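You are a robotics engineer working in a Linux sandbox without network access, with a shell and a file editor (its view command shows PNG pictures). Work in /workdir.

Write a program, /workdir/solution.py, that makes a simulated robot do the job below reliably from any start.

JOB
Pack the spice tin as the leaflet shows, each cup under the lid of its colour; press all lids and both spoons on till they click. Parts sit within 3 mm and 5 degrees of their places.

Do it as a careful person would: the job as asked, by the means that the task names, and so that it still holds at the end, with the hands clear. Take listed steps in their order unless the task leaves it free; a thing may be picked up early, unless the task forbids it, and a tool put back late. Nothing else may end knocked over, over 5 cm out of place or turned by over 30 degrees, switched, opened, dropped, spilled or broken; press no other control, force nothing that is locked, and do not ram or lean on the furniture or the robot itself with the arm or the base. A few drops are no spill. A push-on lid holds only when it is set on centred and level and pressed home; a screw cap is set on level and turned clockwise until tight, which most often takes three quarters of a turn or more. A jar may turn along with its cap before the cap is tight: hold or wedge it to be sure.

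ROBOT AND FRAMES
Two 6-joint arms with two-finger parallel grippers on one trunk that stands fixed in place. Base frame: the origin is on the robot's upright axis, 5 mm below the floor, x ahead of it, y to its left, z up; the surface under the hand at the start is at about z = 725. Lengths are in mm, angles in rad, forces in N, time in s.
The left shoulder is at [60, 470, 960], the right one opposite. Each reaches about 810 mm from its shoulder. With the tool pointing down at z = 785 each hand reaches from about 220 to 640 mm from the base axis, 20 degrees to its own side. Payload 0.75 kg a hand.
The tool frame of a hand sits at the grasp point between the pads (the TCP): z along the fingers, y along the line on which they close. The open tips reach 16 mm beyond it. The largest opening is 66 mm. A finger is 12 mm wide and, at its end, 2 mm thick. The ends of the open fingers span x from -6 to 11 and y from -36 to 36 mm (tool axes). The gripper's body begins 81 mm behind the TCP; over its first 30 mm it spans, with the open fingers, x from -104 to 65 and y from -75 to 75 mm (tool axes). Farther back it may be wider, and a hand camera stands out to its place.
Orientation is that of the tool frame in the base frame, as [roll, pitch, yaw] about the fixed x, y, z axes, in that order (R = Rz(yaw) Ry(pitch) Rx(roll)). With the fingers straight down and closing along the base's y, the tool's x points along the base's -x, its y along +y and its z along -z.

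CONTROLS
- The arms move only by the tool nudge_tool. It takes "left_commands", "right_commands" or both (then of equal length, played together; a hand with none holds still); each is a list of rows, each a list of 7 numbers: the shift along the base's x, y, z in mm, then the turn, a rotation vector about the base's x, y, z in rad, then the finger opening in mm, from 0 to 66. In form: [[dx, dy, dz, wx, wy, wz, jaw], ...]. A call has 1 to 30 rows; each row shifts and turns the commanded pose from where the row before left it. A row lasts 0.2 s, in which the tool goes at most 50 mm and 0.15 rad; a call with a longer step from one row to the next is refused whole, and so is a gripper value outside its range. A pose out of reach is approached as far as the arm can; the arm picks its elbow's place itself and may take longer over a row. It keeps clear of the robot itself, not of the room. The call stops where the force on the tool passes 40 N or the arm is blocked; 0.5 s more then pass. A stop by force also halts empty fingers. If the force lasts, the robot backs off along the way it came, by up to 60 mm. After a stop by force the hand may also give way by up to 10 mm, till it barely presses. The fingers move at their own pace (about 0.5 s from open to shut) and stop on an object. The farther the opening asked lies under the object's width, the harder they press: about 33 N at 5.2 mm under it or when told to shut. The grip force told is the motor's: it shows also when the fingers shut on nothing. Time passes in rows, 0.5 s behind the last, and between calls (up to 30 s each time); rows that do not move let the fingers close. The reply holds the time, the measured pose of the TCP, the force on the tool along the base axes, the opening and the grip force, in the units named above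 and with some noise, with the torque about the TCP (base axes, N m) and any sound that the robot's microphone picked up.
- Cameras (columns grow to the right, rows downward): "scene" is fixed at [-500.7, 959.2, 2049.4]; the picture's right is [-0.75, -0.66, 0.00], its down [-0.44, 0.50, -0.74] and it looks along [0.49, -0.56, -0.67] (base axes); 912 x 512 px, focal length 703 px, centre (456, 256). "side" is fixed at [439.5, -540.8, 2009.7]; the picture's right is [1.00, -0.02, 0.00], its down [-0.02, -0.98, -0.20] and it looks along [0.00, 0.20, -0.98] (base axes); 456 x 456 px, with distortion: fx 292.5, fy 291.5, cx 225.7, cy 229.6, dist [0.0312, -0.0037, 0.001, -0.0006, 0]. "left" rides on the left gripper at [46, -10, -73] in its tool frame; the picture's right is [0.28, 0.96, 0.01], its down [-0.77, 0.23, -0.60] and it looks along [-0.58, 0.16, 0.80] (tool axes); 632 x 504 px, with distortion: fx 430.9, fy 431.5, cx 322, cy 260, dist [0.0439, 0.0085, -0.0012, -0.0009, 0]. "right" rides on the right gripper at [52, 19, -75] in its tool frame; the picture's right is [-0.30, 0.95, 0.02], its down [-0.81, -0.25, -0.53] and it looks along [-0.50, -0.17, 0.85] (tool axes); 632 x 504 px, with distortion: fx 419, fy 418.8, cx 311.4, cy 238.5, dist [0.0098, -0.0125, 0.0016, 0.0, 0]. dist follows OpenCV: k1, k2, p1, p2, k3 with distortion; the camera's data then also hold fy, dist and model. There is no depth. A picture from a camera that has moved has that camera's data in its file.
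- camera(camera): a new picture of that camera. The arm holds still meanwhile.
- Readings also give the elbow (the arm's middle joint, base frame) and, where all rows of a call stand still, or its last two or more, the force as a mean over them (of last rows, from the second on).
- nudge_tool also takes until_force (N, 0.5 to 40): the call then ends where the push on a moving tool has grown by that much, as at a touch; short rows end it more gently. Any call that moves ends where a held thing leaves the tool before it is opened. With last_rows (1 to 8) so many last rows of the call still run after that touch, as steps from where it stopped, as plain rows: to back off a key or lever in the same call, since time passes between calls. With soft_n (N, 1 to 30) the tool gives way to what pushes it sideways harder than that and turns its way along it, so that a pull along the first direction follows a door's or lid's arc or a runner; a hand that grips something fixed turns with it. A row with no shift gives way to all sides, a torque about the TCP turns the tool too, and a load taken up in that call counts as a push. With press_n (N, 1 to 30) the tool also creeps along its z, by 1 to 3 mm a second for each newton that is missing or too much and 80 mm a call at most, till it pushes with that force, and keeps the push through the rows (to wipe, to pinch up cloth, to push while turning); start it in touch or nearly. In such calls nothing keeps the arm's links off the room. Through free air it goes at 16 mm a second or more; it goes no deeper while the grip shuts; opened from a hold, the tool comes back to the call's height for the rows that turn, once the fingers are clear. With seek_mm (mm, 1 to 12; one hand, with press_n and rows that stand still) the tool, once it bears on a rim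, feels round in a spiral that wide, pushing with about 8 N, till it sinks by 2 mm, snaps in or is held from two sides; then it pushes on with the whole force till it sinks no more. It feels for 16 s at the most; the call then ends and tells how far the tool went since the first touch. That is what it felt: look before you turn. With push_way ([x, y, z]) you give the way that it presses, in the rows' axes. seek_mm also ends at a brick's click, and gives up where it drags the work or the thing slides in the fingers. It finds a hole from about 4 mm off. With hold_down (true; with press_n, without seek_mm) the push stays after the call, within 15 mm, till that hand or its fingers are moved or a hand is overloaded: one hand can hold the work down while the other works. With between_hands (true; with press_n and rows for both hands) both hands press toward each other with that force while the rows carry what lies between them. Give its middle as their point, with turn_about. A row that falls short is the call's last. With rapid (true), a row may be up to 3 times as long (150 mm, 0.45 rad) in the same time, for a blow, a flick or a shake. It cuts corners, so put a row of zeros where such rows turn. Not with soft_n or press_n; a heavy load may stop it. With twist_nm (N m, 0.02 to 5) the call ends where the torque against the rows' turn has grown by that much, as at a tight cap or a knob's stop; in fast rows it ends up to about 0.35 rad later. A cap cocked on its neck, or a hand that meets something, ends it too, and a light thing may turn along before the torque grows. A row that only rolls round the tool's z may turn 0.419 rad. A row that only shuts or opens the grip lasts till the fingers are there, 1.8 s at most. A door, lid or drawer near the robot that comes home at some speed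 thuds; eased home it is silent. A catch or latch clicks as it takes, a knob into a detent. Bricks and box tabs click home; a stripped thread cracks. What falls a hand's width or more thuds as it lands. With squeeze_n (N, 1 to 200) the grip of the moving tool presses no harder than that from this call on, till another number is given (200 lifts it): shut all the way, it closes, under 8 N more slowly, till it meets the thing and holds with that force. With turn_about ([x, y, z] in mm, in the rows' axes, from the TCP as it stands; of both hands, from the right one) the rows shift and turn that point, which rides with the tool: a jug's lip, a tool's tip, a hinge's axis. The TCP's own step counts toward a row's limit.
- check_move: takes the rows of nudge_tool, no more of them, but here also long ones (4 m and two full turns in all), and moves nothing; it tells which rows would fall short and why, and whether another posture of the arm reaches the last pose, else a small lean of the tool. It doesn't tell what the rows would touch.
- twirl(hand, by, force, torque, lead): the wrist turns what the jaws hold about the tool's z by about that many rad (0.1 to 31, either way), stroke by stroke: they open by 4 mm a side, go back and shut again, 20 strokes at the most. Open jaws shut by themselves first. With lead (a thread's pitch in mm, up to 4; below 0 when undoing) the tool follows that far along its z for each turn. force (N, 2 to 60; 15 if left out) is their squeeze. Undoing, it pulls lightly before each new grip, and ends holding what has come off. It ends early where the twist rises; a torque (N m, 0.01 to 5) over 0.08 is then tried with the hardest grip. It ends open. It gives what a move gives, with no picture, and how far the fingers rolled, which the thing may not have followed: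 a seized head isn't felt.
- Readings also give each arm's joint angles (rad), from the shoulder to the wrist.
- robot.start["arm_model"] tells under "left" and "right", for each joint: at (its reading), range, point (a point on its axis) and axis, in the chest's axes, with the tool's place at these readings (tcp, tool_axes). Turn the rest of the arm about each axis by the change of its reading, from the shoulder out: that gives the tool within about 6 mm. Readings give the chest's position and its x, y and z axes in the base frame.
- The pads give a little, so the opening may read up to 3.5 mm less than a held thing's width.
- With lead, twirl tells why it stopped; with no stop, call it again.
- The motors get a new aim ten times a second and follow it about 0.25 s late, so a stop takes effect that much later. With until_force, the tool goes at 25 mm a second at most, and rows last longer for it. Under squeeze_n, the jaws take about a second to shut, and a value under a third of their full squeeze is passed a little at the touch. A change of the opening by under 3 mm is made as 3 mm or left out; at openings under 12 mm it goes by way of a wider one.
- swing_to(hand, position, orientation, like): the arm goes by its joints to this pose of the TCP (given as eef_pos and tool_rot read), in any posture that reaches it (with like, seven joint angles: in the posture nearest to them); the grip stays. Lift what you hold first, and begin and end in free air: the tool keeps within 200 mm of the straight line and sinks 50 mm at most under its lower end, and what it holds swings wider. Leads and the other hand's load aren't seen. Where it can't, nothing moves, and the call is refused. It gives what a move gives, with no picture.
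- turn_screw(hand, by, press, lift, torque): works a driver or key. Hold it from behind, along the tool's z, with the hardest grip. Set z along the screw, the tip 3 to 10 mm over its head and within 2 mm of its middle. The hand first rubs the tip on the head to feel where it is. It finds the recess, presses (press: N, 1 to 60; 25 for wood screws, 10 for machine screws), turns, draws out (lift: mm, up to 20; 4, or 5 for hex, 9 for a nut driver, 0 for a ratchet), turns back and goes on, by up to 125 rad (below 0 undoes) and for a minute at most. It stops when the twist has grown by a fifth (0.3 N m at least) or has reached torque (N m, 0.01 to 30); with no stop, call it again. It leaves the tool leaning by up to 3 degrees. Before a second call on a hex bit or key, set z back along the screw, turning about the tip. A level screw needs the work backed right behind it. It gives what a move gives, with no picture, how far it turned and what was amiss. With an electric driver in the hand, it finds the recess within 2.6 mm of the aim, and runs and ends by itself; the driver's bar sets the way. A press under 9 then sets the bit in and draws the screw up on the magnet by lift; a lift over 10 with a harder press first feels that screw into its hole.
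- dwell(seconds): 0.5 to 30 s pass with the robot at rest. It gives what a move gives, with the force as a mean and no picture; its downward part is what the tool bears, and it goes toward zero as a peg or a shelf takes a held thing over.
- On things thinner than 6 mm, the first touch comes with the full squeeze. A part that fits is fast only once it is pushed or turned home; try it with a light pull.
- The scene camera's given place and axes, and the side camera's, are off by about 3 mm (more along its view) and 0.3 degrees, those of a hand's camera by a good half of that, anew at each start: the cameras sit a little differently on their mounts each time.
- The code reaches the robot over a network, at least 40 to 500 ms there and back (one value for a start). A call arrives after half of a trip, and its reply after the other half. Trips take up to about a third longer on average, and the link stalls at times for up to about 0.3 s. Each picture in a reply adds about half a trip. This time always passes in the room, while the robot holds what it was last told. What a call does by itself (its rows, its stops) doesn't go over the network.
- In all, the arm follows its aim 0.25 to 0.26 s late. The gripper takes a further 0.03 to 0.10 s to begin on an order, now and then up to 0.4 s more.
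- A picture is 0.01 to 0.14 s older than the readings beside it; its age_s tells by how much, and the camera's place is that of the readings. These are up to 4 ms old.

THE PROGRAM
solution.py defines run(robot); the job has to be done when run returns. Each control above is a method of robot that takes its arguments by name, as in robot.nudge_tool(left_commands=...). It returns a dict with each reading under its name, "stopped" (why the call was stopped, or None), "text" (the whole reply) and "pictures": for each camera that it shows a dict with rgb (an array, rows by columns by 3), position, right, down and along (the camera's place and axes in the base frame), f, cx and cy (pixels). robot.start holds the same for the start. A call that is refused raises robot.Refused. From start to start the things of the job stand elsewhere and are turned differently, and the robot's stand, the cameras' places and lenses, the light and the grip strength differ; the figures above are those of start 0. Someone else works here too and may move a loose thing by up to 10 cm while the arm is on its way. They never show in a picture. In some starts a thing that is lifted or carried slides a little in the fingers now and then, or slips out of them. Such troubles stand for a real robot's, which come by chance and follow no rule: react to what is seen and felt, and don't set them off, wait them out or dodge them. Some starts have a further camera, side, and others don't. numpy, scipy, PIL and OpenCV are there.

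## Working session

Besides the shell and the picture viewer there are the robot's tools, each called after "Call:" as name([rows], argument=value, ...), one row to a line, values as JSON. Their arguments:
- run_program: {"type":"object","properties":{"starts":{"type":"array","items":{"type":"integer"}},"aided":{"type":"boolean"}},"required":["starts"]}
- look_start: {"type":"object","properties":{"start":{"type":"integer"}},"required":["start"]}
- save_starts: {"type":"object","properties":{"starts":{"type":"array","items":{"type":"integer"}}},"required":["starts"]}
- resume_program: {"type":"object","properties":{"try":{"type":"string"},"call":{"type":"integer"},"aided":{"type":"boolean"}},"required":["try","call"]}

Start 0 reads:
clock: 0.0
left_eef_pos: [449.1, 271.3, 965.8]
left_tool_rot: [3.135, -0.012, 3.14]
left_ft_force: [-0.3, -0.4, -0.4]
left_moment: [0.03, -0.02, 0.0]
left_gripper_width: 65.9
left_finger_force: 0.0
left_joint angles: [0.471, 0.302, 0.0, 1.48, 0.0, 1.374, 0.469]
left_elbow: [190.0, 402.9, 1229.0]
right_eef_pos: [338.0, -108.0, 1046.8]
right_tool_rot: [-3.131, -0.007, -3.141]
right_ft_force: [-0.5, -0.9, 0.0]
right_moment: [-0.01, 0.03, 0.01]
right_gripper_width: 65.9
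right_finger_force: 0.1
right_joint angles: [0.916, 0.356, 0.0, 1.127, 0.0, 1.67, 0.915]
right_elbow: [156.9, -343.0, 1221.0]
chest position: [0.0, -0.1, 960.2]
chest axes: [[1.0, -0.0003, 0.0], [0.0003, 1.0, 0.0], [0.0, 0.0, 1.0]]
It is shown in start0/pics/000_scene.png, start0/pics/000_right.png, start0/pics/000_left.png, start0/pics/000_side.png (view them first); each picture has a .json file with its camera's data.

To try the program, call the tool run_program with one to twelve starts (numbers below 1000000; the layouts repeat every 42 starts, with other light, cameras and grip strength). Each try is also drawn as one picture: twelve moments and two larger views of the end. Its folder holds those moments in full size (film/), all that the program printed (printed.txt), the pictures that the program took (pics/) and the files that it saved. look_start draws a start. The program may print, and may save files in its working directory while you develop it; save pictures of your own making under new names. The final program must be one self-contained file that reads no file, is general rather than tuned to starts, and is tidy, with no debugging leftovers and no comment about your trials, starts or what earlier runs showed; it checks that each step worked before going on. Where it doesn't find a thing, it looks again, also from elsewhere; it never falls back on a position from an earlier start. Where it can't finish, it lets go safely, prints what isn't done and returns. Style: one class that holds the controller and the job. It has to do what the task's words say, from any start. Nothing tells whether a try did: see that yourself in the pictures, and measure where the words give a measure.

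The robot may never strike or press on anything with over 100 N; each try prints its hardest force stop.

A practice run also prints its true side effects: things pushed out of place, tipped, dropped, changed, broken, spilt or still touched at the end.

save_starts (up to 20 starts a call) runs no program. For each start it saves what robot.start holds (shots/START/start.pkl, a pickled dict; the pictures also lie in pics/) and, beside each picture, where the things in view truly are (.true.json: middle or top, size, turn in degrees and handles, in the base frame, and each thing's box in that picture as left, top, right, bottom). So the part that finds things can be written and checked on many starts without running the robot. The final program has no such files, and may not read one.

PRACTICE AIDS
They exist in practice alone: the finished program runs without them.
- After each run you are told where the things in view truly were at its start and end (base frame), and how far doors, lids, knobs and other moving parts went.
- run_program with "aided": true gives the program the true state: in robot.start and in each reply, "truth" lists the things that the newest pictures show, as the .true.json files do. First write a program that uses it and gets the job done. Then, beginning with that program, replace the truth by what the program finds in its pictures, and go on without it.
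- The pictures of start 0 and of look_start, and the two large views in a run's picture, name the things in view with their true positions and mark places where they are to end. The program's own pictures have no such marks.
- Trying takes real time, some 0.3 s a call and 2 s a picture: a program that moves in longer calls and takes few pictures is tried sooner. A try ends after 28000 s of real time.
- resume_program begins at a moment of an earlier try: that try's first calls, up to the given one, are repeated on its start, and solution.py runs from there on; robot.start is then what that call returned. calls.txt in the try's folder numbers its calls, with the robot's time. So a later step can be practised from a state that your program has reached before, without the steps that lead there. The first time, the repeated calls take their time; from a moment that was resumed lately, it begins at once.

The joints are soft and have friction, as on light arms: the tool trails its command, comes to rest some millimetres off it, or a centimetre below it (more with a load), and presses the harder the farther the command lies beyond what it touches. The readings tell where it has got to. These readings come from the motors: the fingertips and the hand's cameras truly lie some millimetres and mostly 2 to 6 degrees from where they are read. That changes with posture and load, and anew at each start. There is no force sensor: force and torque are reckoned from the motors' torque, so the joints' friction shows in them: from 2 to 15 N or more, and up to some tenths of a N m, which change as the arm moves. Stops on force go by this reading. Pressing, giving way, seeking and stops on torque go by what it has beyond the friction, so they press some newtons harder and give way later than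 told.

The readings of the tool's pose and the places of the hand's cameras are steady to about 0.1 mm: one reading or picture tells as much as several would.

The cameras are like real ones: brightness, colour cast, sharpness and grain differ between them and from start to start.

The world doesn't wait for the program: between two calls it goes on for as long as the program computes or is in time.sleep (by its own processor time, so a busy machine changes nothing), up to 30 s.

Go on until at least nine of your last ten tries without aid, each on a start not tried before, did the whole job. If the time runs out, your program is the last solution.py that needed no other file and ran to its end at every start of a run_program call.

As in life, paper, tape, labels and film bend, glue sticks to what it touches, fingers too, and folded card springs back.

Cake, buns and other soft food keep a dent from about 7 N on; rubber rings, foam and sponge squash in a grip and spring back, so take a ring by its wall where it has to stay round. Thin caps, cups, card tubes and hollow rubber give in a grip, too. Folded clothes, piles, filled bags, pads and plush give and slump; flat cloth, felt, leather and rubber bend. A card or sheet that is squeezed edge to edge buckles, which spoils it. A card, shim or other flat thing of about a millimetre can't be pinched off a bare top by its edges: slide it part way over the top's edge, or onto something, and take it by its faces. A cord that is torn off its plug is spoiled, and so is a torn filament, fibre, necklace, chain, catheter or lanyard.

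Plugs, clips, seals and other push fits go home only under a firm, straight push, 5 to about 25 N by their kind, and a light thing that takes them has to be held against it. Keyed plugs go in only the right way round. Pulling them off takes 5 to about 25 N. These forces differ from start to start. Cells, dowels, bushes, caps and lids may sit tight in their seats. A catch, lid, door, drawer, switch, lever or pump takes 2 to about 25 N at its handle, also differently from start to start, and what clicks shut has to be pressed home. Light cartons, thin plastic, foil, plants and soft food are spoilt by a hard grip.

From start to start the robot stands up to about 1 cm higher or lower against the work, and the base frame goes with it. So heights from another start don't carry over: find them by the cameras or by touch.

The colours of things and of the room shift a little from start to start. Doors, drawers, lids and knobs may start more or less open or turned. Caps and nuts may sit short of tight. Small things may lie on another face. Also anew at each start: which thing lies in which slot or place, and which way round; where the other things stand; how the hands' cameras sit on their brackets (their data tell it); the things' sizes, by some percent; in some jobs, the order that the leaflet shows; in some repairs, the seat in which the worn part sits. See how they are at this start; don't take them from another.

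```bash
cd /workdir && ls -laR . | head -50 && for f in start0/pics/*.json; do echo $f; cat $f; echo; done; nproc; free -g; python3 -c "import cv2, scipy, numpy; print(cv2.__version__, scipy.__version__, numpy.__version__)"; pip list 2>/dev/null
```

```text
.:
total 16
drwxr-xr-x  4 agent agent 4096 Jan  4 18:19 .
drwxr-xr-x 22 root  root  4096 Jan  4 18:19 ..
drwxr-xr-x  2 agent agent 4096 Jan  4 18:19 pics
drwxr-xr-x  3 agent agent 4096 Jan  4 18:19 start0

./pics:
total 8
drwxr-xr-x 2 agent agent 4096 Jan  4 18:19 .
drwxr-xr-x 4 agent agent 4096 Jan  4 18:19 ..

./start0:
total 12
drwxr-xr-x 3 agent agent 4096 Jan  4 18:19 .
drwxr-xr-x 4 agent agent 4096 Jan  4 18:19 ..
drwxr-xr-x 2 agent agent 4096 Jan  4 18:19 pics

./start0/pics:
total 1800
drwxr-xr-x 2 agent agent   4096 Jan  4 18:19 .
drwxr-xr-x 3 agent agent   4096 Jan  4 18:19 ..
-rw-r--r-- 1 agent agent    273 Jan  1  1970 000_left.json
-rw-r--r-- 1 agent agent 397826 Jan  1  1970 000_left.png
-rw-r--r-- 1 agent agent    271 Jan  1  1970 000_right.json
-rw-r--r-- 1 agent agent 388197 Jan  1  1970 000_right.png
-rw-r--r-- 1 agent agent    196 Jan  1  1970 000_scene.json
-rw-r--r-- 1 agent agent 717911 Jan  1  1970 000_scene.png
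-rw-r--r-- 1 agent agent    275 Jan  1  1970 000_side.json
-rw-r--r-- 1 agent agent 304764 Jan  1  1970 000_side.png
start0/pics/000_left.json
{"position": [403.4, 260.3, 1038.9], "right": [-0.274, 0.9617, 0.0001], "down": [0.7771, 0.2214, 0.5892], "along": [0.5666, 0.1616, -0.808], "f": 430.9, "cx": 322.0, "cy": 260.0, "fy": 431.5, "dist": [0.0439, 0.0085, -0.0012, -0.0009, 0], "model": "radial", "age_s": 0.034}
start0/pics/000_right.json
{"position": [286.7, -87.6, 1121.5], "right": [0.3017, 0.953, -0.0275], "down": [0.8131, -0.242, 0.5294], "along": [0.4978, -0.1822, -0.8479], "f": 419.0, "cx": 311.4, "cy": 238.5, "fy": 418.8, "dist": [0.0098, -0.0125, 0.0016, 0.0, 0], "model": "radial", "age_s": 0.047}
start0/pics/000_scene.json
{"position": [-500.7, 959.2, 2049.4], "right": [-0.7491, -0.6625, 0.0], "down": [-0.4436, 0.5016, -0.7427], "along": [0.492, -0.5563, -0.6697], "f": 703.4, "cx": 456.0, "cy": 256.0, "age_s": 0.02}
start0/pics/000_side.json
{"position": [439.5, -540.8, 2009.7], "right": [0.9998, -0.0211, 0.0], "down": [-0.0207, -0.9795, -0.2003], "along": [0.0042, 0.2002, -0.9797], "f": 292.5, "cx": 225.7, "cy": 229.6, "fy": 291.5, "dist": [0.0312, -0.0037, 0.001, -0.0006, 0], "model": "radial", "age_s": 0.022}
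2
               total        used        free      shared  buff/cache   available
Mem:               3           0           3           0           0           3
Swap:              0           0           0
4.12.0 1.16.1 2.3.5
```

View /workdir/start0/pics/000_scene.png

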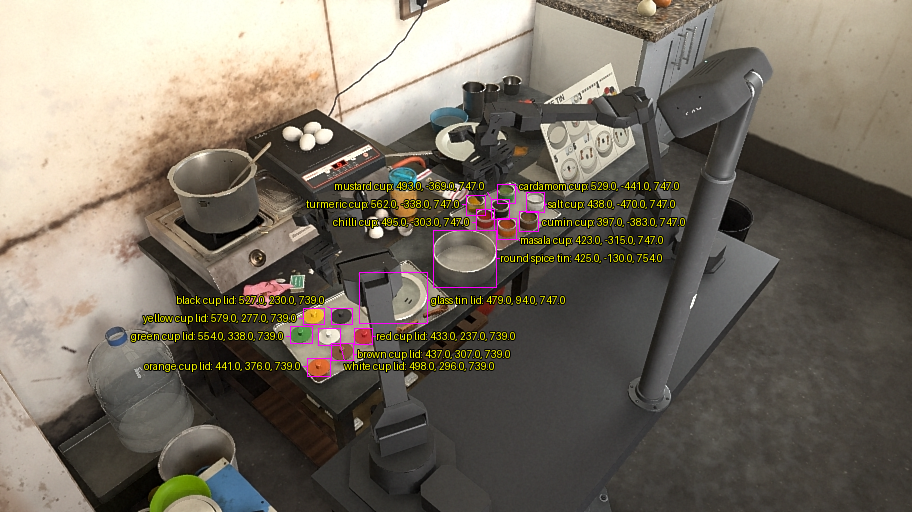

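View /workdir/start0/pics/000_right.png

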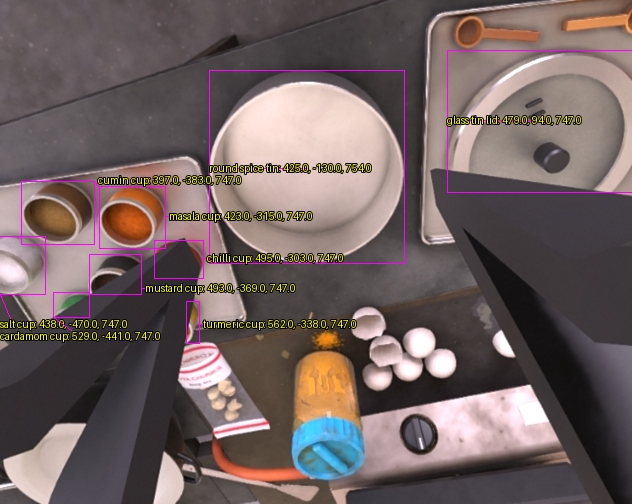

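View /workdir/start0/pics/000_left.png

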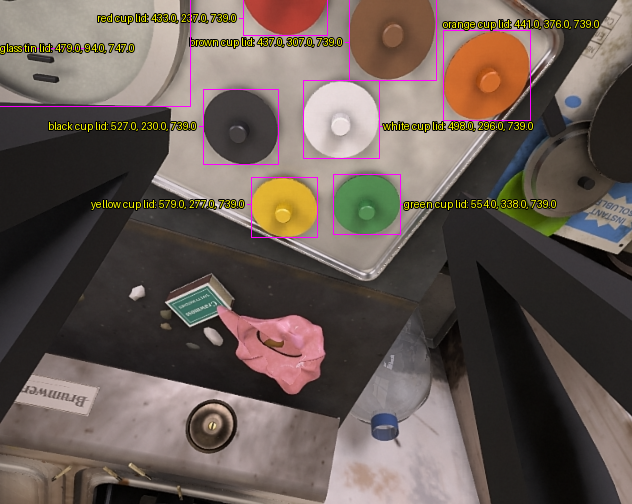

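View /workdir/start0/pics/000_side.png

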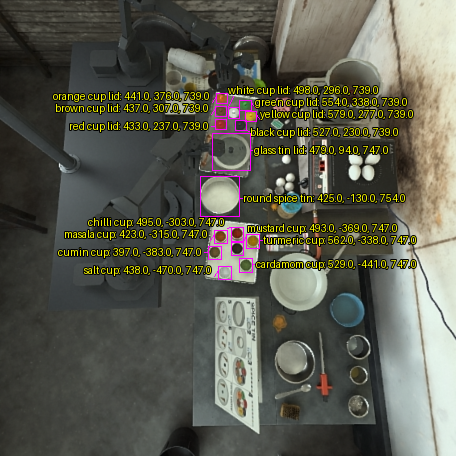

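Call:
save_starts(starts=[0,1,2,3,4,5,6,7,8,9,10,11,12,13,14,15,16,17,18,19])

```text
shots/0: start.pkl, pics/000_scene.true.json, pics/000_right.true.json, pics/000_left.true.json, pics/000_side.true.json
shots/1: start.pkl, pics/000_scene.true.json, pics/000_right.true.json, pics/000_left.true.json, pics/000_side.true.json
shots/2: start.pkl, pics/000_scene.true.json, pics/000_right.true.json, pics/000_left.true.json, pics/000_side.true.json
shots/3: start.pkl, pics/000_scene.true.json, pics/000_right.true.json, pics/000_left.true.json, pics/000_side.true.json
shots/4: start.pkl, pics/000_scene.true.json, pics/000_right.true.json, pics/000_left.true.json, pics/000_side.true.json
shots/5: start.pkl, pics/000_scene.true.json, pics/000_right.true.json, pics/000_left.true.json, pics/000_side.true.json
shots/6: start.pkl, pics/000_scene.true.json, pics/000_right.true.json, pics/000_left.true.json, pics/000_side.true.json
shots/7: start.pkl, pics/000_scene.true.json, pics/000_right.true.json, pics/000_left.true.json, pics/000_side.true.json
shots/8: start.pkl, pics/000_scene.true.json, pics/000_right.true.json, pics/000_left.true.json, pics/000_side.true.json
shots/9: start.pkl, pics/000_scene.true.json, pics/000_right.true.json, pics/000_left.true.json, pics/000_side.true.json
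shots/10: start.pkl, pics/000_scene.true.json, pics/000_right.true.json, pics/000_left.true.json, pics/000_side.true.json
shots/11: start.pkl, pics/000_scene.true.json, pics/000_right.true.json, pics/000_left.true.json, pics/000_side.true.json
shots/12: start.pkl, pics/000_scene.true.json, pics/000_right.true.json, pics/000_left.true.json, pics/000_side.true.json
shots/13: start.pkl, pics/000_scene.true.json, pics/000_right.true.json, pics/000_left.true.json, pics/000_side.true.json
shots/14: start.pkl, pics/000_scene.true.json, pics/000_right.true.json, pics/000_left.true.json, pics/000_side.true.json
shots/15: start.pkl, pics/000_scene.true.json, pics/000_right.true.json, pics/000_left.true.json, pics/000_side.true.json
shots/16: start.pkl, pics/000_scene.true.json, pics/000_right.true.json, pics/000_left.true.json, pics/000_side.true.json
shots/17: start.pkl, pics/000_scene.true.json, pics/000_right.true.json, pics/000_left.true.json, pics/000_side.true.json
shots/18: start.pkl, pics/000_scene.true.json, pics/000_right.true.json, pics/000_left.true.json, pics/000_side.true.json
shots/19: start.pkl, pics/000_scene.true.json, pics/000_right.true.json, pics/000_left.true.json, pics/000_side.true.json
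```

```bash
cd /workdir && ls -R shots/0 && for f in shots/0/pics/*.true.json; do echo $f; cat $f; echo; done; python3 -c "
import pickle
d=pickle.load(open('shots/0/start.pkl','rb'))
for k,v in d.items():
    if k=='pictures':
        for c,p in v.items():
            print(c,{a:(b.shape if a=='rgb' else b) for a,b in p.items()})
    else: print(k,v)
"
```

```text
shots/0:
pics
start.pkl

shots/0/pics:
000_left.json
000_left.png
000_left.true.json
000_right.json
000_right.png
000_right.true.json
000_scene.json
000_scene.png
000_scene.true.json
000_side.json
000_side.png
000_side.true.json
shots/0/pics/000_left.true.json
{"time_s": 0.0, "things": [{"name": "round spice tin", "centre": [425.0, -130.0, 754.0], "size": [173.0, 173.0, 58.0], "yaw": 1.0, "tilt": 0, "foot_top_z": [725.0, 783.0]}, {"name": "salt cup", "centre": [438.0, -470.0, 747.0], "size": [54.0, 54.0, 36.0], "yaw": -66.0, "tilt": 0, "foot_top_z": [729.0, 765.0]}, {"name": "turmeric cup", "centre": [562.0, -338.0, 747.0], "size": [54.0, 54.0, 36.0], "yaw": -172.0, "tilt": 0, "foot_top_z": [729.0, 765.0]}, {"name": "mustard cup", "centre": [493.0, -369.0, 747.0], "size": [54.0, 54.0, 36.0], "yaw": -179.0, "tilt": 0, "foot_top_z": [729.0, 765.0]}, {"name": "chilli cup", "centre": [495.0, -303.0, 747.0], "size": [54.0, 54.0, 36.0], "yaw": 42.0, "tilt": 0, "foot_top_z": [729.0, 765.0]}, {"name": "cardamom cup", "centre": [529.0, -441.0, 747.0], "size": [54.0, 54.0, 36.0], "yaw": 22.0, "tilt": 0, "foot_top_z": [729.0, 765.0]}, {"name": "masala cup", "centre": [423.0, -315.0, 747.0], "size": [54.0, 54.0, 36.0], "yaw": -122.0, "tilt": 0, "foot_top_z": [729.0, 765.0]}, {"name": "cumin cup", "centre": [397.0, -383.0, 747.0], "size": [54.0, 54.0, 36.0], "yaw": 148.0, "tilt": 0, "foot_top_z": [729.0, 765.0]}, {"name":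 "white cup lid", "centre": [498.0, 296.0, 739.0], "size": [53.0, 53.0, 19.0], "yaw": 113.0, "tilt": 0, "foot_top_z": [729.0, 748.0], "box": [303, 80, 379, 158]}, {"name": "yellow cup lid", "centre": [579.0, 277.0, 739.0], "size": [53.0, 53.0, 19.0], "yaw": -145.0, "tilt": 0, "foot_top_z": [729.0, 748.0], "box": [251, 177, 317, 237]}, {"name": "black cup lid", "centre": [527.0, 230.0, 739.0], "size": [53.0, 53.0, 19.0], "yaw": -134.0, "tilt": 0, "foot_top_z": [729.0, 748.0], "box": [203, 89, 278, 164]}, {"name": "red cup lid", "centre": [433.0, 237.0, 739.0], "size": [53.0, 53.0, 19.0], "yaw": 148.0, "tilt": 0, "foot_top_z": [729.0, 748.0], "box": [243, -1, 327, 35]}, {"name": "green cup lid", "centre": [554.0, 338.0, 739.0], "size": [53.0, 53.0, 19.0], "yaw": -153.0, "tilt": 0, "foot_top_z": [729.0, 748.0], "box": [333, 174, 400, 234]}, {"name": "orange cup lid", "centre": [441.0, 376.0, 739.0], "size": [53.0, 53.0, 19.0], "yaw": -38.0, "tilt": 0, "foot_top_z": [729.0, 748.0], "box": [443, 30, 530, 120]}, {"name": "brown cup lid", "centre": [437.0, 307.0, 739.0], "size": [53.0, 53.0, 19.0], "yaw": 89.0, "tilt": 0, "foot_top_z": [729.0, 748.0], "box": [349, -1, 436, 80]}, {"name": "glass tin lid", "centre": [479.0, 94.0, 747.0], "size": [182.0, 182.0, 35.0], "yaw": -168.0, "tilt": 0, "foot_top_z": [729.0, 764.0], "box": [-14, -8, 190, 106]}]}
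shots/0/pics/000_right.true.json
{"time_s": 0.0, "things": [{"name": "round spice tin", "centre": [425.0, -130.0, 754.0], "size": [173.0, 173.0, 58.0], "yaw": 1.0, "tilt": 0, "foot_top_z": [725.0, 783.0], "box": [209, 70, 404, 263]}, {"name": "salt cup", "centre": [438.0, -470.0, 747.0], "size": [54.0, 54.0, 36.0], "yaw": -66.0, "tilt": 0, "foot_top_z": [729.0, 765.0], "box": [-25, 236, 45, 294]}, {"name": "turmeric cup", "centre": [562.0, -338.0, 747.0], "size": [54.0, 54.0, 36.0], "yaw": -172.0, "tilt": 0, "foot_top_z": [729.0, 765.0], "box": [186, 301, 199, 343]}, {"name": "mustard cup", "centre": [493.0, -369.0, 747.0], "size": [54.0, 54.0, 36.0], "yaw": -179.0, "tilt": 0, "foot_top_z": [729.0, 765.0], "box": [89, 254, 141, 294]}, {"name": "chilli cup", "centre": [495.0, -303.0, 747.0], "size": [54.0, 54.0, 36.0], "yaw": 42.0, "tilt": 0, "foot_top_z": [729.0, 765.0], "box": [154, 240, 203, 278]}, {"name": "cardamom cup", "centre": [529.0, -441.0, 747.0], "size": [54.0, 54.0, 36.0], "yaw": 22.0, "tilt": 0, "foot_top_z": [729.0, 765.0], "box": [53, 292, 89, 317]}, {"name": "masala cup", "centre": [423.0, -315.0, 747.0], "size": [54.0, 54.0, 36.0], "yaw": -122.0, "tilt": 0, "foot_top_z": [729.0, 765.0], "box": [99, 186, 165, 248]}, {"name": "cumin cup", "centre": [397.0, -383.0, 747.0], "size": [54.0, 54.0, 36.0], "yaw": 148.0, "tilt": 0, "foot_top_z": [729.0, 765.0], "box": [21, 181, 94, 244]}, {"name": "white cup lid", "centre": [498.0, 296.0, 739.0], "size": [53.0, 53.0, 19.0], "yaw": 113.0, "tilt": 0, "foot_top_z": [729.0, 748.0]}, {"name": "yellow cup lid", "centre": [579.0, 277.0, 739.0], "size": [53.0, 53.0, 19.0], "yaw": -145.0, "tilt": 0, "foot_top_z": [729.0, 748.0]}, {"name": "black cup lid", "centre": [527.0, 230.0, 739.0], "size": [53.0, 53.0, 19.0], "yaw":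 -134.0, "tilt": 0, "foot_top_z": [729.0, 748.0]}, {"name": "red cup lid", "centre": [433.0, 237.0, 739.0], "size": [53.0, 53.0, 19.0], "yaw": 148.0, "tilt": 0, "foot_top_z": [729.0, 748.0]}, {"name": "green cup lid", "centre": [554.0, 338.0, 739.0], "size": [53.0, 53.0, 19.0], "yaw": -153.0, "tilt": 0, "foot_top_z": [729.0, 748.0]}, {"name": "orange cup lid", "centre": [441.0, 376.0, 739.0], "size": [53.0, 53.0, 19.0], "yaw": -38.0, "tilt": 0, "foot_top_z": [729.0, 748.0]}, {"name": "brown cup lid", "centre": [437.0, 307.0, 739.0], "size": [53.0, 53.0, 19.0], "yaw": 89.0, "tilt": 0, "foot_top_z": [729.0, 748.0]}, {"name": "glass tin lid", "centre": [479.0, 94.0, 747.0], "size": [182.0, 182.0, 35.0], "yaw": -168.0, "tilt": 0, "foot_top_z": [729.0, 764.0], "box": [447, 50, 645, 192]}]}
shots/0/pics/000_scene.true.json
{"time_s": 0.0, "things": [{"name": "round spice tin", "centre": [425.0, -130.0, 754.0], "size": [173.0, 173.0, 58.0], "yaw": 1.0, "tilt": 0, "foot_top_z": [725.0, 783.0], "box": [433, 230, 496, 287]}, {"name": "salt cup", "centre": [438.0, -470.0, 747.0], "size": [54.0, 54.0, 36.0], "yaw": -66.0, "tilt": 0, "foot_top_z": [729.0, 765.0], "box": [526, 192, 544, 212]}, {"name": "turmeric cup", "centre": [562.0, -338.0, 747.0], "size": [54.0, 54.0, 36.0], "yaw": -172.0, "tilt": 0, "foot_top_z": [729.0, 765.0], "box": [466, 195, 485, 215]}, {"name": "mustard cup", "centre": [493.0, -369.0, 747.0], "size": [54.0, 54.0, 36.0], "yaw": -179.0, "tilt": 0, "foot_top_z": [729.0, 765.0], "box": [491, 199, 509, 219]}, {"name": "chilli cup", "centre": [495.0, -303.0, 747.0], "size": [54.0, 54.0, 36.0], "yaw": 42.0, "tilt": 0, "foot_top_z": [729.0, 765.0], "box": [476, 209, 494, 230]}, {"name": "cardamom cup", "centre": [529.0, -441.0, 747.0], "size": [54.0, 54.0, 36.0], "yaw":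 22.0, "tilt": 0, "foot_top_z": [729.0, 765.0], "box": [497, 184, 515, 203]}, {"name": "masala cup", "centre": [423.0, -315.0, 747.0], "size": [54.0, 54.0, 36.0], "yaw": -122.0, "tilt": 0, "foot_top_z": [729.0, 765.0], "box": [497, 218, 516, 239]}, {"name": "cumin cup", "centre": [397.0, -383.0, 747.0], "size": [54.0, 54.0, 36.0], "yaw": 148.0, "tilt": 0, "foot_top_z": [729.0, 765.0], "box": [519, 211, 538, 231]}, {"name": "white cup lid", "centre": [498.0, 296.0, 739.0], "size": [53.0, 53.0, 19.0], "yaw": 113.0, "tilt": 0, "foot_top_z": [729.0, 748.0], "box": [318, 328, 340, 345]}, {"name": "yellow cup lid", "centre": [579.0, 277.0, 739.0], "size": [53.0, 53.0, 19.0], "yaw": -145.0, "tilt": 0, "foot_top_z": [729.0, 748.0], "box": [303, 308, 324, 324]}, {"name": "black cup lid", "centre": [527.0, 230.0, 739.0], "size": [53.0, 53.0, 19.0], "yaw": -134.0, "tilt": 0, "foot_top_z": [729.0, 748.0], "box": [331, 308, 352, 324]}, {"name": "red cup lid", "centre": [433.0, 237.0, 739.0], "size": [53.0, 53.0, 19.0], "yaw": 148.0, "tilt": 0, "foot_top_z": [729.0, 748.0], "box": [354, 328, 372, 344]}, {"name": "green cup lid", "centre": [554.0, 338.0, 739.0], "size": [53.0, 53.0, 19.0], "yaw": -153.0, "tilt": 0, "foot_top_z": [729.0, 748.0], "box": [290, 326, 312, 343]}, {"name": "orange cup lid", "centre": [441.0, 376.0, 739.0], "size": [53.0, 53.0, 19.0], "yaw": -38.0, "tilt": 0, "foot_top_z": [729.0, 748.0], "box": [307, 358, 330, 376]}, {"name": "brown cup lid", "centre": [437.0, 307.0, 739.0], "size": [53.0, 53.0, 19.0], "yaw": 89.0, "tilt": 0, "foot_top_z": [729.0, 748.0], "box": [331, 343, 353, 360]}, {"name": "glass tin lid", "centre": [479.0, 94.0, 747.0], "size": [182.0, 182.0, 35.0], "yaw": -168.0, "tilt": 0, "foot_top_z": [729.0, 764.0], "box": [359, 272, 427, 323]}]}
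shots/0/pics/000_side.true.json
{"time_s": 0.0, "things": [{"name": "round spice tin", "centre": [425.0, -130.0, 754.0], "size": [173.0, 173.0, 58.0], "yaw": 1.0, "tilt": 0, "foot_top_z": [725.0, 783.0], "box": [200, 176, 239, 216]}, {"name": "salt cup", "centre": [438.0, -470.0, 747.0], "size": [54.0, 54.0, 36.0], "yaw": -66.0, "tilt": 0, "foot_top_z": [729.0, 765.0], "box": [218, 266, 231, 279]}, {"name": "turmeric cup", "centre": [562.0, -338.0, 747.0], "size": [54.0, 54.0, 36.0], "yaw": -172.0, "tilt": 0, "foot_top_z": [729.0, 765.0], "box": [246, 234, 259, 248]}, {"name": "mustard cup", "centre": [493.0, -369.0, 747.0], "size": [54.0, 54.0, 36.0], "yaw": -179.0, "tilt": 0, "foot_top_z": [729.0, 765.0], "box": [231, 242, 243, 255]}, {"name": "chilli cup", "centre": [495.0, -303.0, 747.0], "size": [54.0, 54.0, 36.0], "yaw": 42.0, "tilt": 0, "foot_top_z": [729.0, 765.0], "box": [231, 227, 243, 241]}, {"name": "cardamom cup", "centre": [529.0, -441.0, 747.0], "size": [54.0, 54.0, 36.0], "yaw": 22.0, "tilt": 0, "foot_top_z": [729.0, 765.0], "box": [239, 258, 252, 272]}, {"name": "masala cup", "centre": [423.0, -315.0, 747.0], "size": [54.0, 54.0, 36.0], "yaw": -122.0, "tilt": 0, "foot_top_z": [729.0, 765.0], "box": [214, 230, 227, 243]}, {"name": "cumin cup", "centre": [397.0, -383.0, 747.0], "size": [54.0, 54.0, 36.0], "yaw": 148.0, "tilt": 0, "foot_top_z": [729.0, 765.0], "box": [208, 246, 221, 259]}, {"name": "white cup lid", "centre": [498.0, 296.0, 739.0], "size": [53.0, 53.0, 19.0], "yaw": 113.0, "tilt": 0, "foot_top_z": [729.0, 748.0], "box": [228, 107, 239, 118]}, {"name": "yellow cup lid", "centre": [579.0, 277.0, 739.0], "size": [53.0, 53.0, 19.0], "yaw": -145.0, "tilt": 0, "foot_top_z": [729.0, 748.0], "box": [245, 111, 256, 121]}, {"name": "black cup lid", "centre":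 [527.0, 230.0, 739.0], "size": [53.0, 53.0, 19.0], "yaw": -134.0, "tilt": 0, "foot_top_z": [729.0, 748.0], "box": [235, 120, 246, 130]}, {"name": "red cup lid", "centre": [433.0, 237.0, 739.0], "size": [53.0, 53.0, 19.0], "yaw": 148.0, "tilt": 0, "foot_top_z": [729.0, 748.0], "box": [215, 119, 226, 129]}, {"name": "green cup lid", "centre": [554.0, 338.0, 739.0], "size": [53.0, 53.0, 19.0], "yaw": -153.0, "tilt": 0, "foot_top_z": [729.0, 748.0], "box": [239, 100, 251, 110]}, {"name": "orange cup lid", "centre": [441.0, 376.0, 739.0], "size": [53.0, 53.0, 19.0], "yaw": -38.0, "tilt": 0, "foot_top_z": [729.0, 748.0], "box": [216, 93, 227, 103]}, {"name": "brown cup lid", "centre": [437.0, 307.0, 739.0], "size": [53.0, 53.0, 19.0], "yaw": 89.0, "tilt": 0, "foot_top_z": [729.0, 748.0], "box": [215, 106, 226, 116]}, {"name": "glass tin lid", "centre": [479.0, 94.0, 747.0], "size": [182.0, 182.0, 35.0], "yaw": -168.0, "tilt": 0, "foot_top_z": [729.0, 764.0], "box": [212, 133, 250, 170]}]}
stopped None
text clock: 0.0
left_eef_pos: [449.1, 271.3, 965.8]
left_tool_rot: [3.135, -0.012, 3.14]
left_ft_force: [-0.3, -0.4, -0.4]
left_moment: [0.03, -0.02, 0.0]
left_gripper_width: 65.9
left_finger_force: 0.0
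left_joint angles: [0.471, 0.302, 0.0, 1.48, 0.0, 1.374, 0.469]
left_elbow: [190.0, 402.9, 1229.0]
right_eef_pos: [338.0, -108.0, 1046.8]
right_tool_rot: [-3.131, -0.007, -3.141]
right_ft_force: [-0.5, -0.9, 0.0]
right_moment: [-0.01, 0.03, 0.01]
right_gripper_width: 65.9
right_finger_force: 0.1
right_joint angles: [0.916, 0.356, 0.0, 1.127, 0.0, 1.67, 0.915]
right_elbow: [156.9, -343.0, 1221.0]
chest position: [0.0, -0.1, 960.2]
chest axes: [[1.0, -0.0003, 0.0], [0.0003, 1.0, 0.0], [0.0, 0.0, 1.0]]
clock 0.0
left_eef_pos [449.1, 271.3, 965.8]
left_tool_rot [3.135, -0.012, 3.14]
left_ft_force [-0.3, -0.4, -0.4]
left_moment [0.03, -0.02, 0.0]
left_gripper_width 65.9
left_finger_force 0.0
left_joint angles [0.471, 0.302, 0.0, 1.48, 0.0, 1.374, 0.469]
left_elbow [190.0, 402.9, 1229.0]
right_eef_pos [338.0, -108.0, 1046.8]
right_tool_rot [-3.131, -0.007, -3.141]
right_ft_force [-0.5, -0.9, 0.0]
right_moment [-0.01, 0.03, 0.01]
right_gripper_width 65.9
right_finger_force 0.1
right_joint angles [0.916, 0.356, 0.0, 1.127, 0.0, 1.67, 0.915]
right_elbow [156.9, -343.0, 1221.0]
chest position [0.0, -0.1, 960.2]
chest axes [[1.0, -0.0003, 0.0], [0.0003, 1.0, 0.0], [0.0, 0.0, 1.0]]
scene {'position': array([-500.7,  959.2, 2049.4]), 'right': array([-0.7491, -0.6625,  0.    ]), 'down': array([-0.4436,  0.5016, -0.7427]), 'along': array([ 0.492 , -0.5563, -0.6697]), 'f': 703.4, 'cx': 456.0, 'cy': 256.0, 'age_s': 0.02, 'rgb': (512, 912, 3)}
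right {'position': array([ 286.7,  -87.6, 1121.5]), 'right': array([ 0.3017,  0.953 , -0.0275]), 'down': array([ 0.8131, -0.242 ,  0.5294]), 'along': array([ 0.4978, -0.1822, -0.8479]), 'f': 419.0, 'cx': 311.4, 'cy': 238.5, 'fy': 418.8, 'dist': array([ 0.0098, -0.0125,  0.0016,  0.    ,  0.    ]), 'model': 'radial', 'age_s': 0.047, 'rgb': (504, 632, 3)}
left {'position': array([ 403.4,  260.3, 1038.9]), 'right': array([-2.740e-01,  9.617e-01,  1.000e-04]), 'down': array([0.7771, 0.2214, 0.5892]), 'along': array([ 0.5666,  0.1616, -0.808 ]), 'f': 430.9, 'cx': 322.0, 'cy': 260.0, 'fy': 431.5, 'dist': array([ 0.0439,  0.0085, -0.0012, -0.0009,  0.    ]), 'model': 'radial', 'age_s': 0.034, 'rgb': (504, 632, 3)}
side {'position': array([ 439.5, -540.8, 2009.7]), 'right': array([ 0.9998, -0.0211,  0.    ]), 'down': array([-0.0207, -0.9795, -0.2003]), 'along': array([ 0.0042,  0.2002, -0.9797]), 'f': 292.5, 'cx': 225.7, 'cy': 229.6, 'fy': 291.5, 'dist': array([ 0.0312, -0.0037,  0.001 , -0.0006,  0.    ]), 'model': 'radial', 'age_s': 0.022, 'rgb': (456, 456, 3)}
arm_model {'left': {'at': [0.47211, 0.30264, 0.0, 1.47969, 0.00017, 1.37357, 0.47019], 'range': [[-3.05433, 3.05433], [-1.81514, 1.22173], [0.0, 0.0], [0.03491, 3.10669], [-3.05433, 3.05433], [-1.8326, 2.19911], [-3.05433, 3.05433]], 'point': [[60.0, 470.0, -48.0], [60.0, 470.0, 0.0], [60.0, 470.0, 0.0], [190.3, 403.5, 268.6], [364.4, 314.6, 226.6], [451.5, 270.1, 205.6], [450.2, 270.8, 100.9]], 'axis': [[0.0, 0.0, -1.0], [0.4547, 0.8906, 0.0], [0.0, 0.0, 0.0], [0.4547, 0.8906, 0.0], [-0.8708, 0.4446, 0.21], [0.4547, 0.8907, -0.0002], [0.0129, -0.0064, 0.9999]], 'slides': [False, False, False, False, False, False, False], 'tcp': [449.0, 271.4, 5.9], 'tool_axes': [[-0.9999, 0.001, 0.0121], [0.001, 1.0, 0.0064], [-0.0121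, 0.0064, -0.9999]]}, 'right': {'at': [0.91665, 0.35535, 0.0, 1.12836, 0.0, 1.67098, 0.91508], 'range': [[-3.05433, 3.05433], [-1.81514, 1.22173], [0.0, 0.0], [0.03491, 3.10669], [-3.05433, 3.05433], [-1.8326, 2.19911], [-3.05433, 3.05433]], 'point': [[60.0, -470.0, -48.1], [60.0, -470.0, 0.0], [60.0, -470.0, 0.0], [157.5, -342.9, 260.5], [278.7, -184.7, 277.9], [339.3, -105.7, 286.6], [338.5, -106.8, 181.9]], 'axis': [[0.0, 0.0, 1.0], [-0.7936, 0.6085, 0.0], [0.0, 0.0, 0.0], [-0.7936, 0.6085, 0.0], [0.6062, 0.7906, 0.0869], [-0.7936, 0.6085, -0.0001], [-0.008, -0.0105, -0.9999]], 'slides': [False, False, False, False, False, False, False], 'tcp': [337.8, -107.8, 86.9], 'tool_axes': [[-1.0, -0.0008, 0.0072], [-0.0008, 0.9999, -0.0105], [-0.0072, -0.0105, -0.9999]]}}
```

Call:
save_starts(starts=[20,21,22,23,24,25,26,27,28,29,30,31,32,33,34,35,36,37,38,39])

```text
shots/20: start.pkl, pics/000_scene.true.json, pics/000_right.true.json, pics/000_left.true.json, pics/000_side.true.json
shots/21: start.pkl, pics/000_scene.true.json, pics/000_right.true.json, pics/000_left.true.json, pics/000_side.true.json
shots/22: start.pkl, pics/000_scene.true.json, pics/000_right.true.json, pics/000_left.true.json, pics/000_side.true.json
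shots/23: start.pkl, pics/000_scene.true.json, pics/000_right.true.json, pics/000_left.true.json, pics/000_side.true.json
shots/24: start.pkl, pics/000_scene.true.json, pics/000_right.true.json, pics/000_left.true.json, pics/000_side.true.json
shots/25: start.pkl, pics/000_scene.true.json, pics/000_right.true.json, pics/000_left.true.json, pics/000_side.true.json
shots/26: start.pkl, pics/000_scene.true.json, pics/000_right.true.json, pics/000_left.true.json, pics/000_side.true.json
shots/27: start.pkl, pics/000_scene.true.json, pics/000_right.true.json, pics/000_left.true.json, pics/000_side.true.json
shots/28: start.pkl, pics/000_scene.true.json, pics/000_right.true.json, pics/000_left.true.json, pics/000_side.true.json
shots/29: start.pkl, pics/000_scene.true.json, pics/000_right.true.json, pics/000_left.true.json, pics/000_side.true.json
shots/30: start.pkl, pics/000_scene.true.json, pics/000_right.true.json, pics/000_left.true.json, pics/000_side.true.json
shots/31: start.pkl, pics/000_scene.true.json, pics/000_right.true.json, pics/000_left.true.json, pics/000_side.true.json
shots/32: start.pkl, pics/000_scene.true.json, pics/000_right.true.json, pics/000_left.true.json, pics/000_side.true.json
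shots/33: start.pkl, pics/000_scene.true.json, pics/000_right.true.json, pics/000_left.true.json, pics/000_side.true.json
shots/34: start.pkl, pics/000_scene.true.json, pics/000_right.true.json, pics/000_left.true.json, pics/000_side.true.json
shots/35: start.pkl, pics/000_scene.true.json, pics/000_right.true.json, pics/000_left.true.json, pics/000_side.true.json
shots/36: start.pkl, pics/000_scene.true.json, pics/000_right.true.json, pics/000_left.true.json, pics/000_side.true.json
shots/37: start.pkl, pics/000_scene.true.json, pics/000_right.true.json, pics/000_left.true.json, pics/000_side.true.json
shots/38: start.pkl, pics/000_scene.true.json, pics/000_right.true.json, pics/000_left.true.json, pics/000_side.true.json
shots/39: start.pkl, pics/000_scene.true.json, pics/000_right.true.json, pics/000_left.true.json, pics/000_side.true.json
```

```bash
cd /workdir && mkdir -p v && python3 -c "
from PIL import Image
im=Image.open('shots/0/pics/000_scene.png')
a=im.crop((520,50,660,200)).resize((980,1050),Image.LANCZOS)
im=Image.open('shots/0/pics/000_side.png')
b=im.crop((200,290,270,440)).resize((490,1050),Image.LANCZOS)
c=Image.new('RGB',(1470,1050));c.paste(a,(0,0));c.paste(b,(980,0));c.save('v/a.png')
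ims=[Image.open(f'shots/{i}/pics/000_scene.png').resize((608,341)) for i in range(1,13)]
c=Image.new('RGB',(608*3,341*4))
for i,m in enumerate(ims): c.paste(m,(608*(i%3),341*(i//3)))
c.save('v/b.png')
"
python3 -c "
import pickle,json
for i in range(40):
    d=pickle.load(open(f'/workdir/shots/{i}/start.pkl','rb'))
    t=json.load(open(f'/workdir/shots/{i}/pics/000_scene.true.json'))['things']
    t={x['name']:x for x in t}
    import numpy as np
    cups=np.array([x['centre'] for n,x in t.items() if n.endswith('cup')])
    lids=np.array([x['centre'] for n,x in t.items() if n.endswith('cup lid')])
    print(i,'side' in d['pictures'],d['pictures']['scene']['position'],t['round spice tin']['centre'],t['round spice tin']['size'],t['round spice tin']['yaw'],t['glass tin lid']['centre'],t['glass tin lid']['size'],t['glass tin lid']['yaw'],cups.mean(0).round(),lids.mean(0).round(),t['salt cup']['size'],t['red cup lid']['size'],len(t))
"
```

```text
0 True [-500.7  959.2 2049.4] [425.0, -130.0, 754.0] [173.0, 173.0, 58.0] 1.0 [479.0, 94.0, 747.0] [182.0, 182.0, 35.0] -168.0 [ 477. -374.  747.] [496. 294. 739.] [54.0, 54.0, 36.0] [53.0, 53.0, 19.0] 16
1 True [ -360. -1198.  2315.] [470.0, -58.0, 754.0] [182.0, 182.0, 61.0] -87.0 [417.0, 171.0, 747.0] [191.0, 191.0, 37.0] 90.0 [ 461. -288.  747.] [364. 388. 738.] [56.0, 56.0, 38.0] [56.0, 56.0, 20.0] 16
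2 True [ -252.7 -1080.8  1533.5] [434.0, -210.0, 745.0] [161.0, 161.0, 54.0] -108.0 [480.0, -11.0, 739.0] [169.0, 169.0, 33.0] 122.0 [ 377. -458.  739.] [542. 179. 731.] [50.0, 50.0, 33.0] [50.0, 50.0, 18.0] 16
3 True [ -817.4 -1268.7  1972.7] [448.0, -84.0, 742.0] [168.0, 168.0, 56.0] -97.0 [418.0, 120.0, 735.0] [176.0, 176.0, 34.0] 124.0 [ 424. -363.  736.] [382. 329. 727.] [52.0, 52.0, 35.0] [52.0, 52.0, 18.0] 16
4 True [ 924.7  433.9 1692.6] [395.0, 37.0, 749.0] [167.0, 167.0, 56.0] -66.0 [401.0, 267.0, 742.0] [176.0, 176.0, 34.0] 147.0 [ 386. -217.  742.] [383. 461. 734.] [52.0, 52.0, 35.0] [51.0, 51.0, 18.0] 16
5 True [ -475.5 -1338.3  2056.1] [438.0, 24.0, 738.0] [161.0, 161.0, 54.0] -93.0 [438.0, 258.0, 731.0] [169.0, 169.0, 33.0] 58.0 [ 409. -245.  732.] [398. 450. 723.] [50.0, 50.0, 33.0] [50.0, 50.0, 18.0] 16
6 True [1061.8 -361.3 1782.9] [496.0, -83.0, 757.0] [182.0, 182.0, 61.0] 4.0 [426.0, 125.0, 750.0] [191.0, 191.0, 37.0] -91.0 [ 477. -343.  750.] [394. 342. 741.] [56.0, 56.0, 38.0] [56.0, 56.0, 20.0] 16
7 True [-366.6 -728.1 2076.1] [506.0, -163.0, 747.0] [182.0, 182.0, 61.0] -95.0 [505.0, 51.0, 740.0] [192.0, 192.0, 37.0] -131.0 [ 424. -385.  740.] [523. 264. 731.] [57.0, 57.0, 38.0] [56.0, 56.0, 20.0] 16
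8 True [-521.  1041.8 1939.3] [505.0, -58.0, 746.0] [164.0, 164.0, 55.0] -86.0 [559.0, 182.0, 739.0] [172.0, 172.0, 33.0] 25.0 [ 553. -291.  740.] [515. 381. 731.] [51.0, 51.0, 34.0] [50.0, 50.0, 18.0] 16
9 True [-277.8  591.2 1980.1] [514.0, -19.0, 755.0] [168.0, 168.0, 56.0] -76.0 [539.0, 232.0, 748.0] [177.0, 177.0, 34.0] 92.0 [ 547. -252.  748.] [472. 431. 740.] [52.0, 52.0, 35.0] [52.0, 52.0, 18.0] 16
10 True [ 917.7 -746.  1644.5] [505.0, 59.0, 741.0] [162.0, 162.0, 54.0] -108.0 [536.0, 291.0, 734.0] [170.0, 170.0, 33.0] -144.0 [ 527. -174.  734.] [522. 498. 726.] [50.0, 50.0, 34.0] [50.0, 50.0, 18.0] 16
11 True [-292.4 -866.9 2073.9] [294.0, -59.0, 755.0] [180.0, 180.0, 60.0] 109.0 [340.0, 163.0, 747.0] [189.0, 189.0, 37.0] -146.0 [ 416. -297.  747.] [290. 386. 739.] [56.0, 56.0, 37.0] [55.0, 55.0, 20.0] 16
12 True [-326.9 -783.9 1990.7] [523.0, -34.0, 753.0] [182.0, 182.0, 61.0] -90.0 [524.0, 191.0, 745.0] [191.0, 191.0, 37.0] -33.0 [ 478. -279.  745.] [542. 418. 737.] [56.0, 56.0, 38.0] [56.0, 56.0, 20.0] 16
13 True [1074.7 -718.6 1636.1] [366.0, -167.0, 747.0] [174.0, 174.0, 58.0] 95.0 [432.0, 93.0, 739.0] [183.0, 183.0, 35.0] -72.0 [ 470. -402.  739.] [377. 304. 731.] [54.0, 54.0, 36.0] [54.0, 54.0, 19.0] 16
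14 True [ 695.3  485.5 1692.1] [505.0, -150.0, 742.0] [169.0, 169.0, 56.0] -112.0 [522.0, 62.0, 735.0] [178.0, 178.0, 34.0] -36.0 [ 436. -391.  735.] [567. 267. 727.] [52.0, 52.0, 35.0] [52.0, 52.0, 18.0] 16
15 True [-374.9 -809.2 1511. ] [435.0, -67.0, 749.0] [181.0, 181.0, 60.0] -85.0 [376.0, 147.0, 741.0] [190.0, 190.0, 37.0] -102.0 [ 419. -321.  741.] [342. 373. 733.] [56.0, 56.0, 37.0] [56.0, 56.0, 20.0] 16
16 True [-127.6  810.2 1782.4] [492.0, -122.0, 753.0] [168.0, 168.0, 56.0] 173.0 [542.0, 83.0, 746.0] [177.0, 177.0, 34.0] 173.0 [ 415. -358.  746.] [546. 293. 738.] [52.0, 52.0, 35.0] [52.0, 52.0, 18.0] 16
17 True [-142.3   17.4 1489.9] [422.0, -23.0, 757.0] [169.0, 169.0, 56.0] 0.0 [475.0, 175.0, 750.0] [178.0, 178.0, 34.0] 73.0 [ 368. -269.  750.] [505. 386. 742.] [52.0, 52.0, 35.0] [52.0, 52.0, 18.0] 16
18 True [-269.5 -811.6 2110.8] [494.0, -105.0, 757.0] [180.0, 180.0, 60.0] -98.0 [470.0, 125.0, 750.0] [190.0, 190.0, 37.0] -46.0 [ 449. -365.  750.] [420. 336. 741.] [56.0, 56.0, 37.0] [56.0, 56.0, 20.0] 16
19 True [ -378.3 -1129.   2259.2] [481.0, -20.0, 743.0] [178.0, 178.0, 59.0] -82.0 [488.0, 204.0, 736.0] [188.0, 188.0, 36.0] -161.0 [ 567. -257.  736.] [429. 424. 727.] [55.0, 55.0, 37.0] [55.0, 55.0, 19.0] 16
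20 True [ 911.8 -750.9 1750.9] [424.0, -104.0, 740.0] [164.0, 164.0, 55.0] -109.0 [489.0, 100.0, 733.0] [173.0, 173.0, 33.0] 162.0 [ 394. -364.  734.] [468. 292. 725.] [51.0, 51.0, 34.0] [51.0, 51.0, 18.0] 16
21 True [-443.1 -902.8 1867.5] [503.0, -89.0, 737.0] [163.0, 163.0, 54.0] -83.0 [560.0, 177.0, 730.0] [172.0, 172.0, 33.0] 111.0 [ 442. -289.  731.] [569. 377. 723.] [51.0, 51.0, 34.0] [50.0, 50.0, 18.0] 16
22 True [-316.3 -730.4 1694.5] [501.0, -170.0, 745.0] [183.0, 183.0, 61.0] -101.0 [516.0, 48.0, 738.0] [192.0, 192.0, 37.0] 114.0 [ 437. -412.  738.] [524. 277. 729.] [57.0, 57.0, 38.0] [56.0, 56.0, 20.0] 16
23 True [ 567.7 -772.4 1834.1] [551.0, -38.0, 754.0] [164.0, 164.0, 55.0] -115.0 [568.0, 199.0, 747.0] [173.0, 173.0, 33.0] 145.0 [ 499. -271.  747.] [542. 402. 739.] [51.0, 51.0, 34.0] [51.0, 51.0, 18.0] 16
24 True [ 942.9  538.1 1651.8] [583.0, -83.0, 747.0] [161.0, 161.0, 54.0] -75.0 [585.0, 159.0, 740.0] [169.0, 169.0, 33.0] 50.0 [ 528. -306.  740.] [601. 353. 732.] [50.0, 50.0, 33.0] [50.0, 50.0, 18.0] 16
25 True [  -51.8 -1085.   1481.4] [585.0, -143.0, 748.0] [182.0, 182.0, 61.0] -72.0 [514.0, 75.0, 741.0] [191.0, 191.0, 37.0] -48.0 [ 603. -388.  741.] [438. 286. 732.] [56.0, 56.0, 38.0] [56.0, 56.0, 20.0] 16
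26 True [ 749.7  614.5 1575.6] [468.0, -157.0, 760.0] [186.0, 186.0, 62.0] -93.0 [528.0, 60.0, 752.0] [196.0, 196.0, 38.0] 120.0 [ 412. -384.  752.] [571. 295. 743.] [58.0, 58.0, 39.0] [57.0, 57.0, 20.0] 16
27 True [ -953.4 -1574.6  2207.5] [510.0, -111.0, 745.0] [164.0, 164.0, 55.0] -175.0 [590.0, 153.0, 738.0] [172.0, 172.0, 33.0] 169.0 [ 579. -335.  739.] [539. 336. 730.] [51.0, 51.0, 34.0] [50.0, 50.0, 18.0] 16
28 True [  39.  -952.7 2045.1] [487.0, -20.0, 740.0] [177.0, 177.0, 59.0] 38.0 [488.0, 223.0, 733.0] [186.0, 186.0, 36.0] 59.0 [ 586. -257.  733.] [436. 413. 724.] [55.0, 55.0, 37.0] [55.0, 55.0, 19.0] 16
29 True [-296.2 -716.8 2058.3] [457.0, 65.0, 743.0] [170.0, 170.0, 57.0] -93.0 [517.0, 295.0, 736.0] [179.0, 179.0, 35.0] 170.0 [ 464. -205.  736.] [464. 502. 728.] [53.0, 53.0, 35.0] [52.0, 52.0, 19.0] 16
30 True [-252.9 -731.  1561.9] [471.0, 71.0, 746.0] [167.0, 167.0, 56.0] -73.0 [427.0, 278.0, 739.0] [175.0, 175.0, 34.0] -177.0 [ 522. -160.  739.] [340. 470. 731.] [52.0, 52.0, 34.0] [51.0, 51.0, 18.0] 16
31 True [-591.5 -890.7 1775.4] [422.0, -123.0, 748.0] [181.0, 181.0, 60.0] 83.0 [528.0, 102.0, 740.0] [190.0, 190.0, 37.0] 159.0 [ 447. -383.  741.] [534. 330. 732.] [56.0, 56.0, 37.0] [56.0, 56.0, 20.0] 16
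32 True [-321.4 -668.1 1685.2] [394.0, -87.0, 743.0] [183.0, 183.0, 61.0] -19.0 [460.0, 126.0, 735.0] [192.0, 192.0, 37.0] -87.0 [ 371. -338.  736.] [462. 359. 727.] [57.0, 57.0, 38.0] [56.0, 56.0, 20.0] 16
33 True [ -351.3 -1118.   1744.5] [387.0, 12.0, 756.0] [169.0, 169.0, 56.0] -163.0 [397.0, 233.0, 749.0] [177.0, 177.0, 34.0] 139.0 [ 411. -217.  749.] [353. 426. 741.] [52.0, 52.0, 35.0] [52.0, 52.0, 18.0] 16
34 True [-441.9 -677.7 1469.6] [376.0, 39.0, 755.0] [172.0, 172.0, 57.0] 5.0 [383.0, 296.0, 748.0] [181.0, 181.0, 35.0] -177.0 [ 395. -184.  749.] [359. 500. 740.] [54.0, 54.0, 36.0] [53.0, 53.0, 19.0] 16
35 True [-653.6 -972.6 2312.7] [346.0, -61.0, 754.0] [168.0, 168.0, 56.0] 167.0 [388.0, 162.0, 747.0] [177.0, 177.0, 34.0] -13.0 [ 365. -306.  748.] [364. 357. 739.] [52.0, 52.0, 35.0] [52.0, 52.0, 18.0] 16
36 True [-1389.8 -1160.9  2339.3] [436.0, -239.0, 747.0] [173.0, 173.0, 58.0] -98.0 [484.0, -9.0, 740.0] [182.0, 182.0, 35.0] -143.0 [ 342. -478.  740.] [527. 186. 732.] [54.0, 54.0, 36.0] [53.0, 53.0, 19.0] 16
37 True [ 949.1  309.3 1789.5] [431.0, 35.0, 752.0] [170.0, 170.0, 57.0] -170.0 [457.0, 252.0, 745.0] [179.0, 179.0, 35.0] 50.0 [ 466. -214.  745.] [456. 461. 737.] [53.0, 53.0, 35.0] [52.0, 52.0, 19.0] 16
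38 True [ -604.6 -1206.   2084.3] [466.0, 6.0, 754.0] [162.0, 162.0, 54.0] -90.0 [517.0, 234.0, 747.0] [170.0, 170.0, 33.0] -72.0 [ 478. -260.  747.] [521. 412. 739.] [50.0, 50.0, 34.0] [50.0, 50.0, 18.0] 16
39 True [-265.  -882.7 2033.1] [395.0, -25.0, 742.0] [182.0, 182.0, 61.0] 93.0 [428.0, 190.0, 735.0] [191.0, 191.0, 37.0] 90.0 [ 446. -265.  735.] [408. 419. 726.] [56.0, 56.0, 38.0] [56.0, 56.0, 20.0] 16
```

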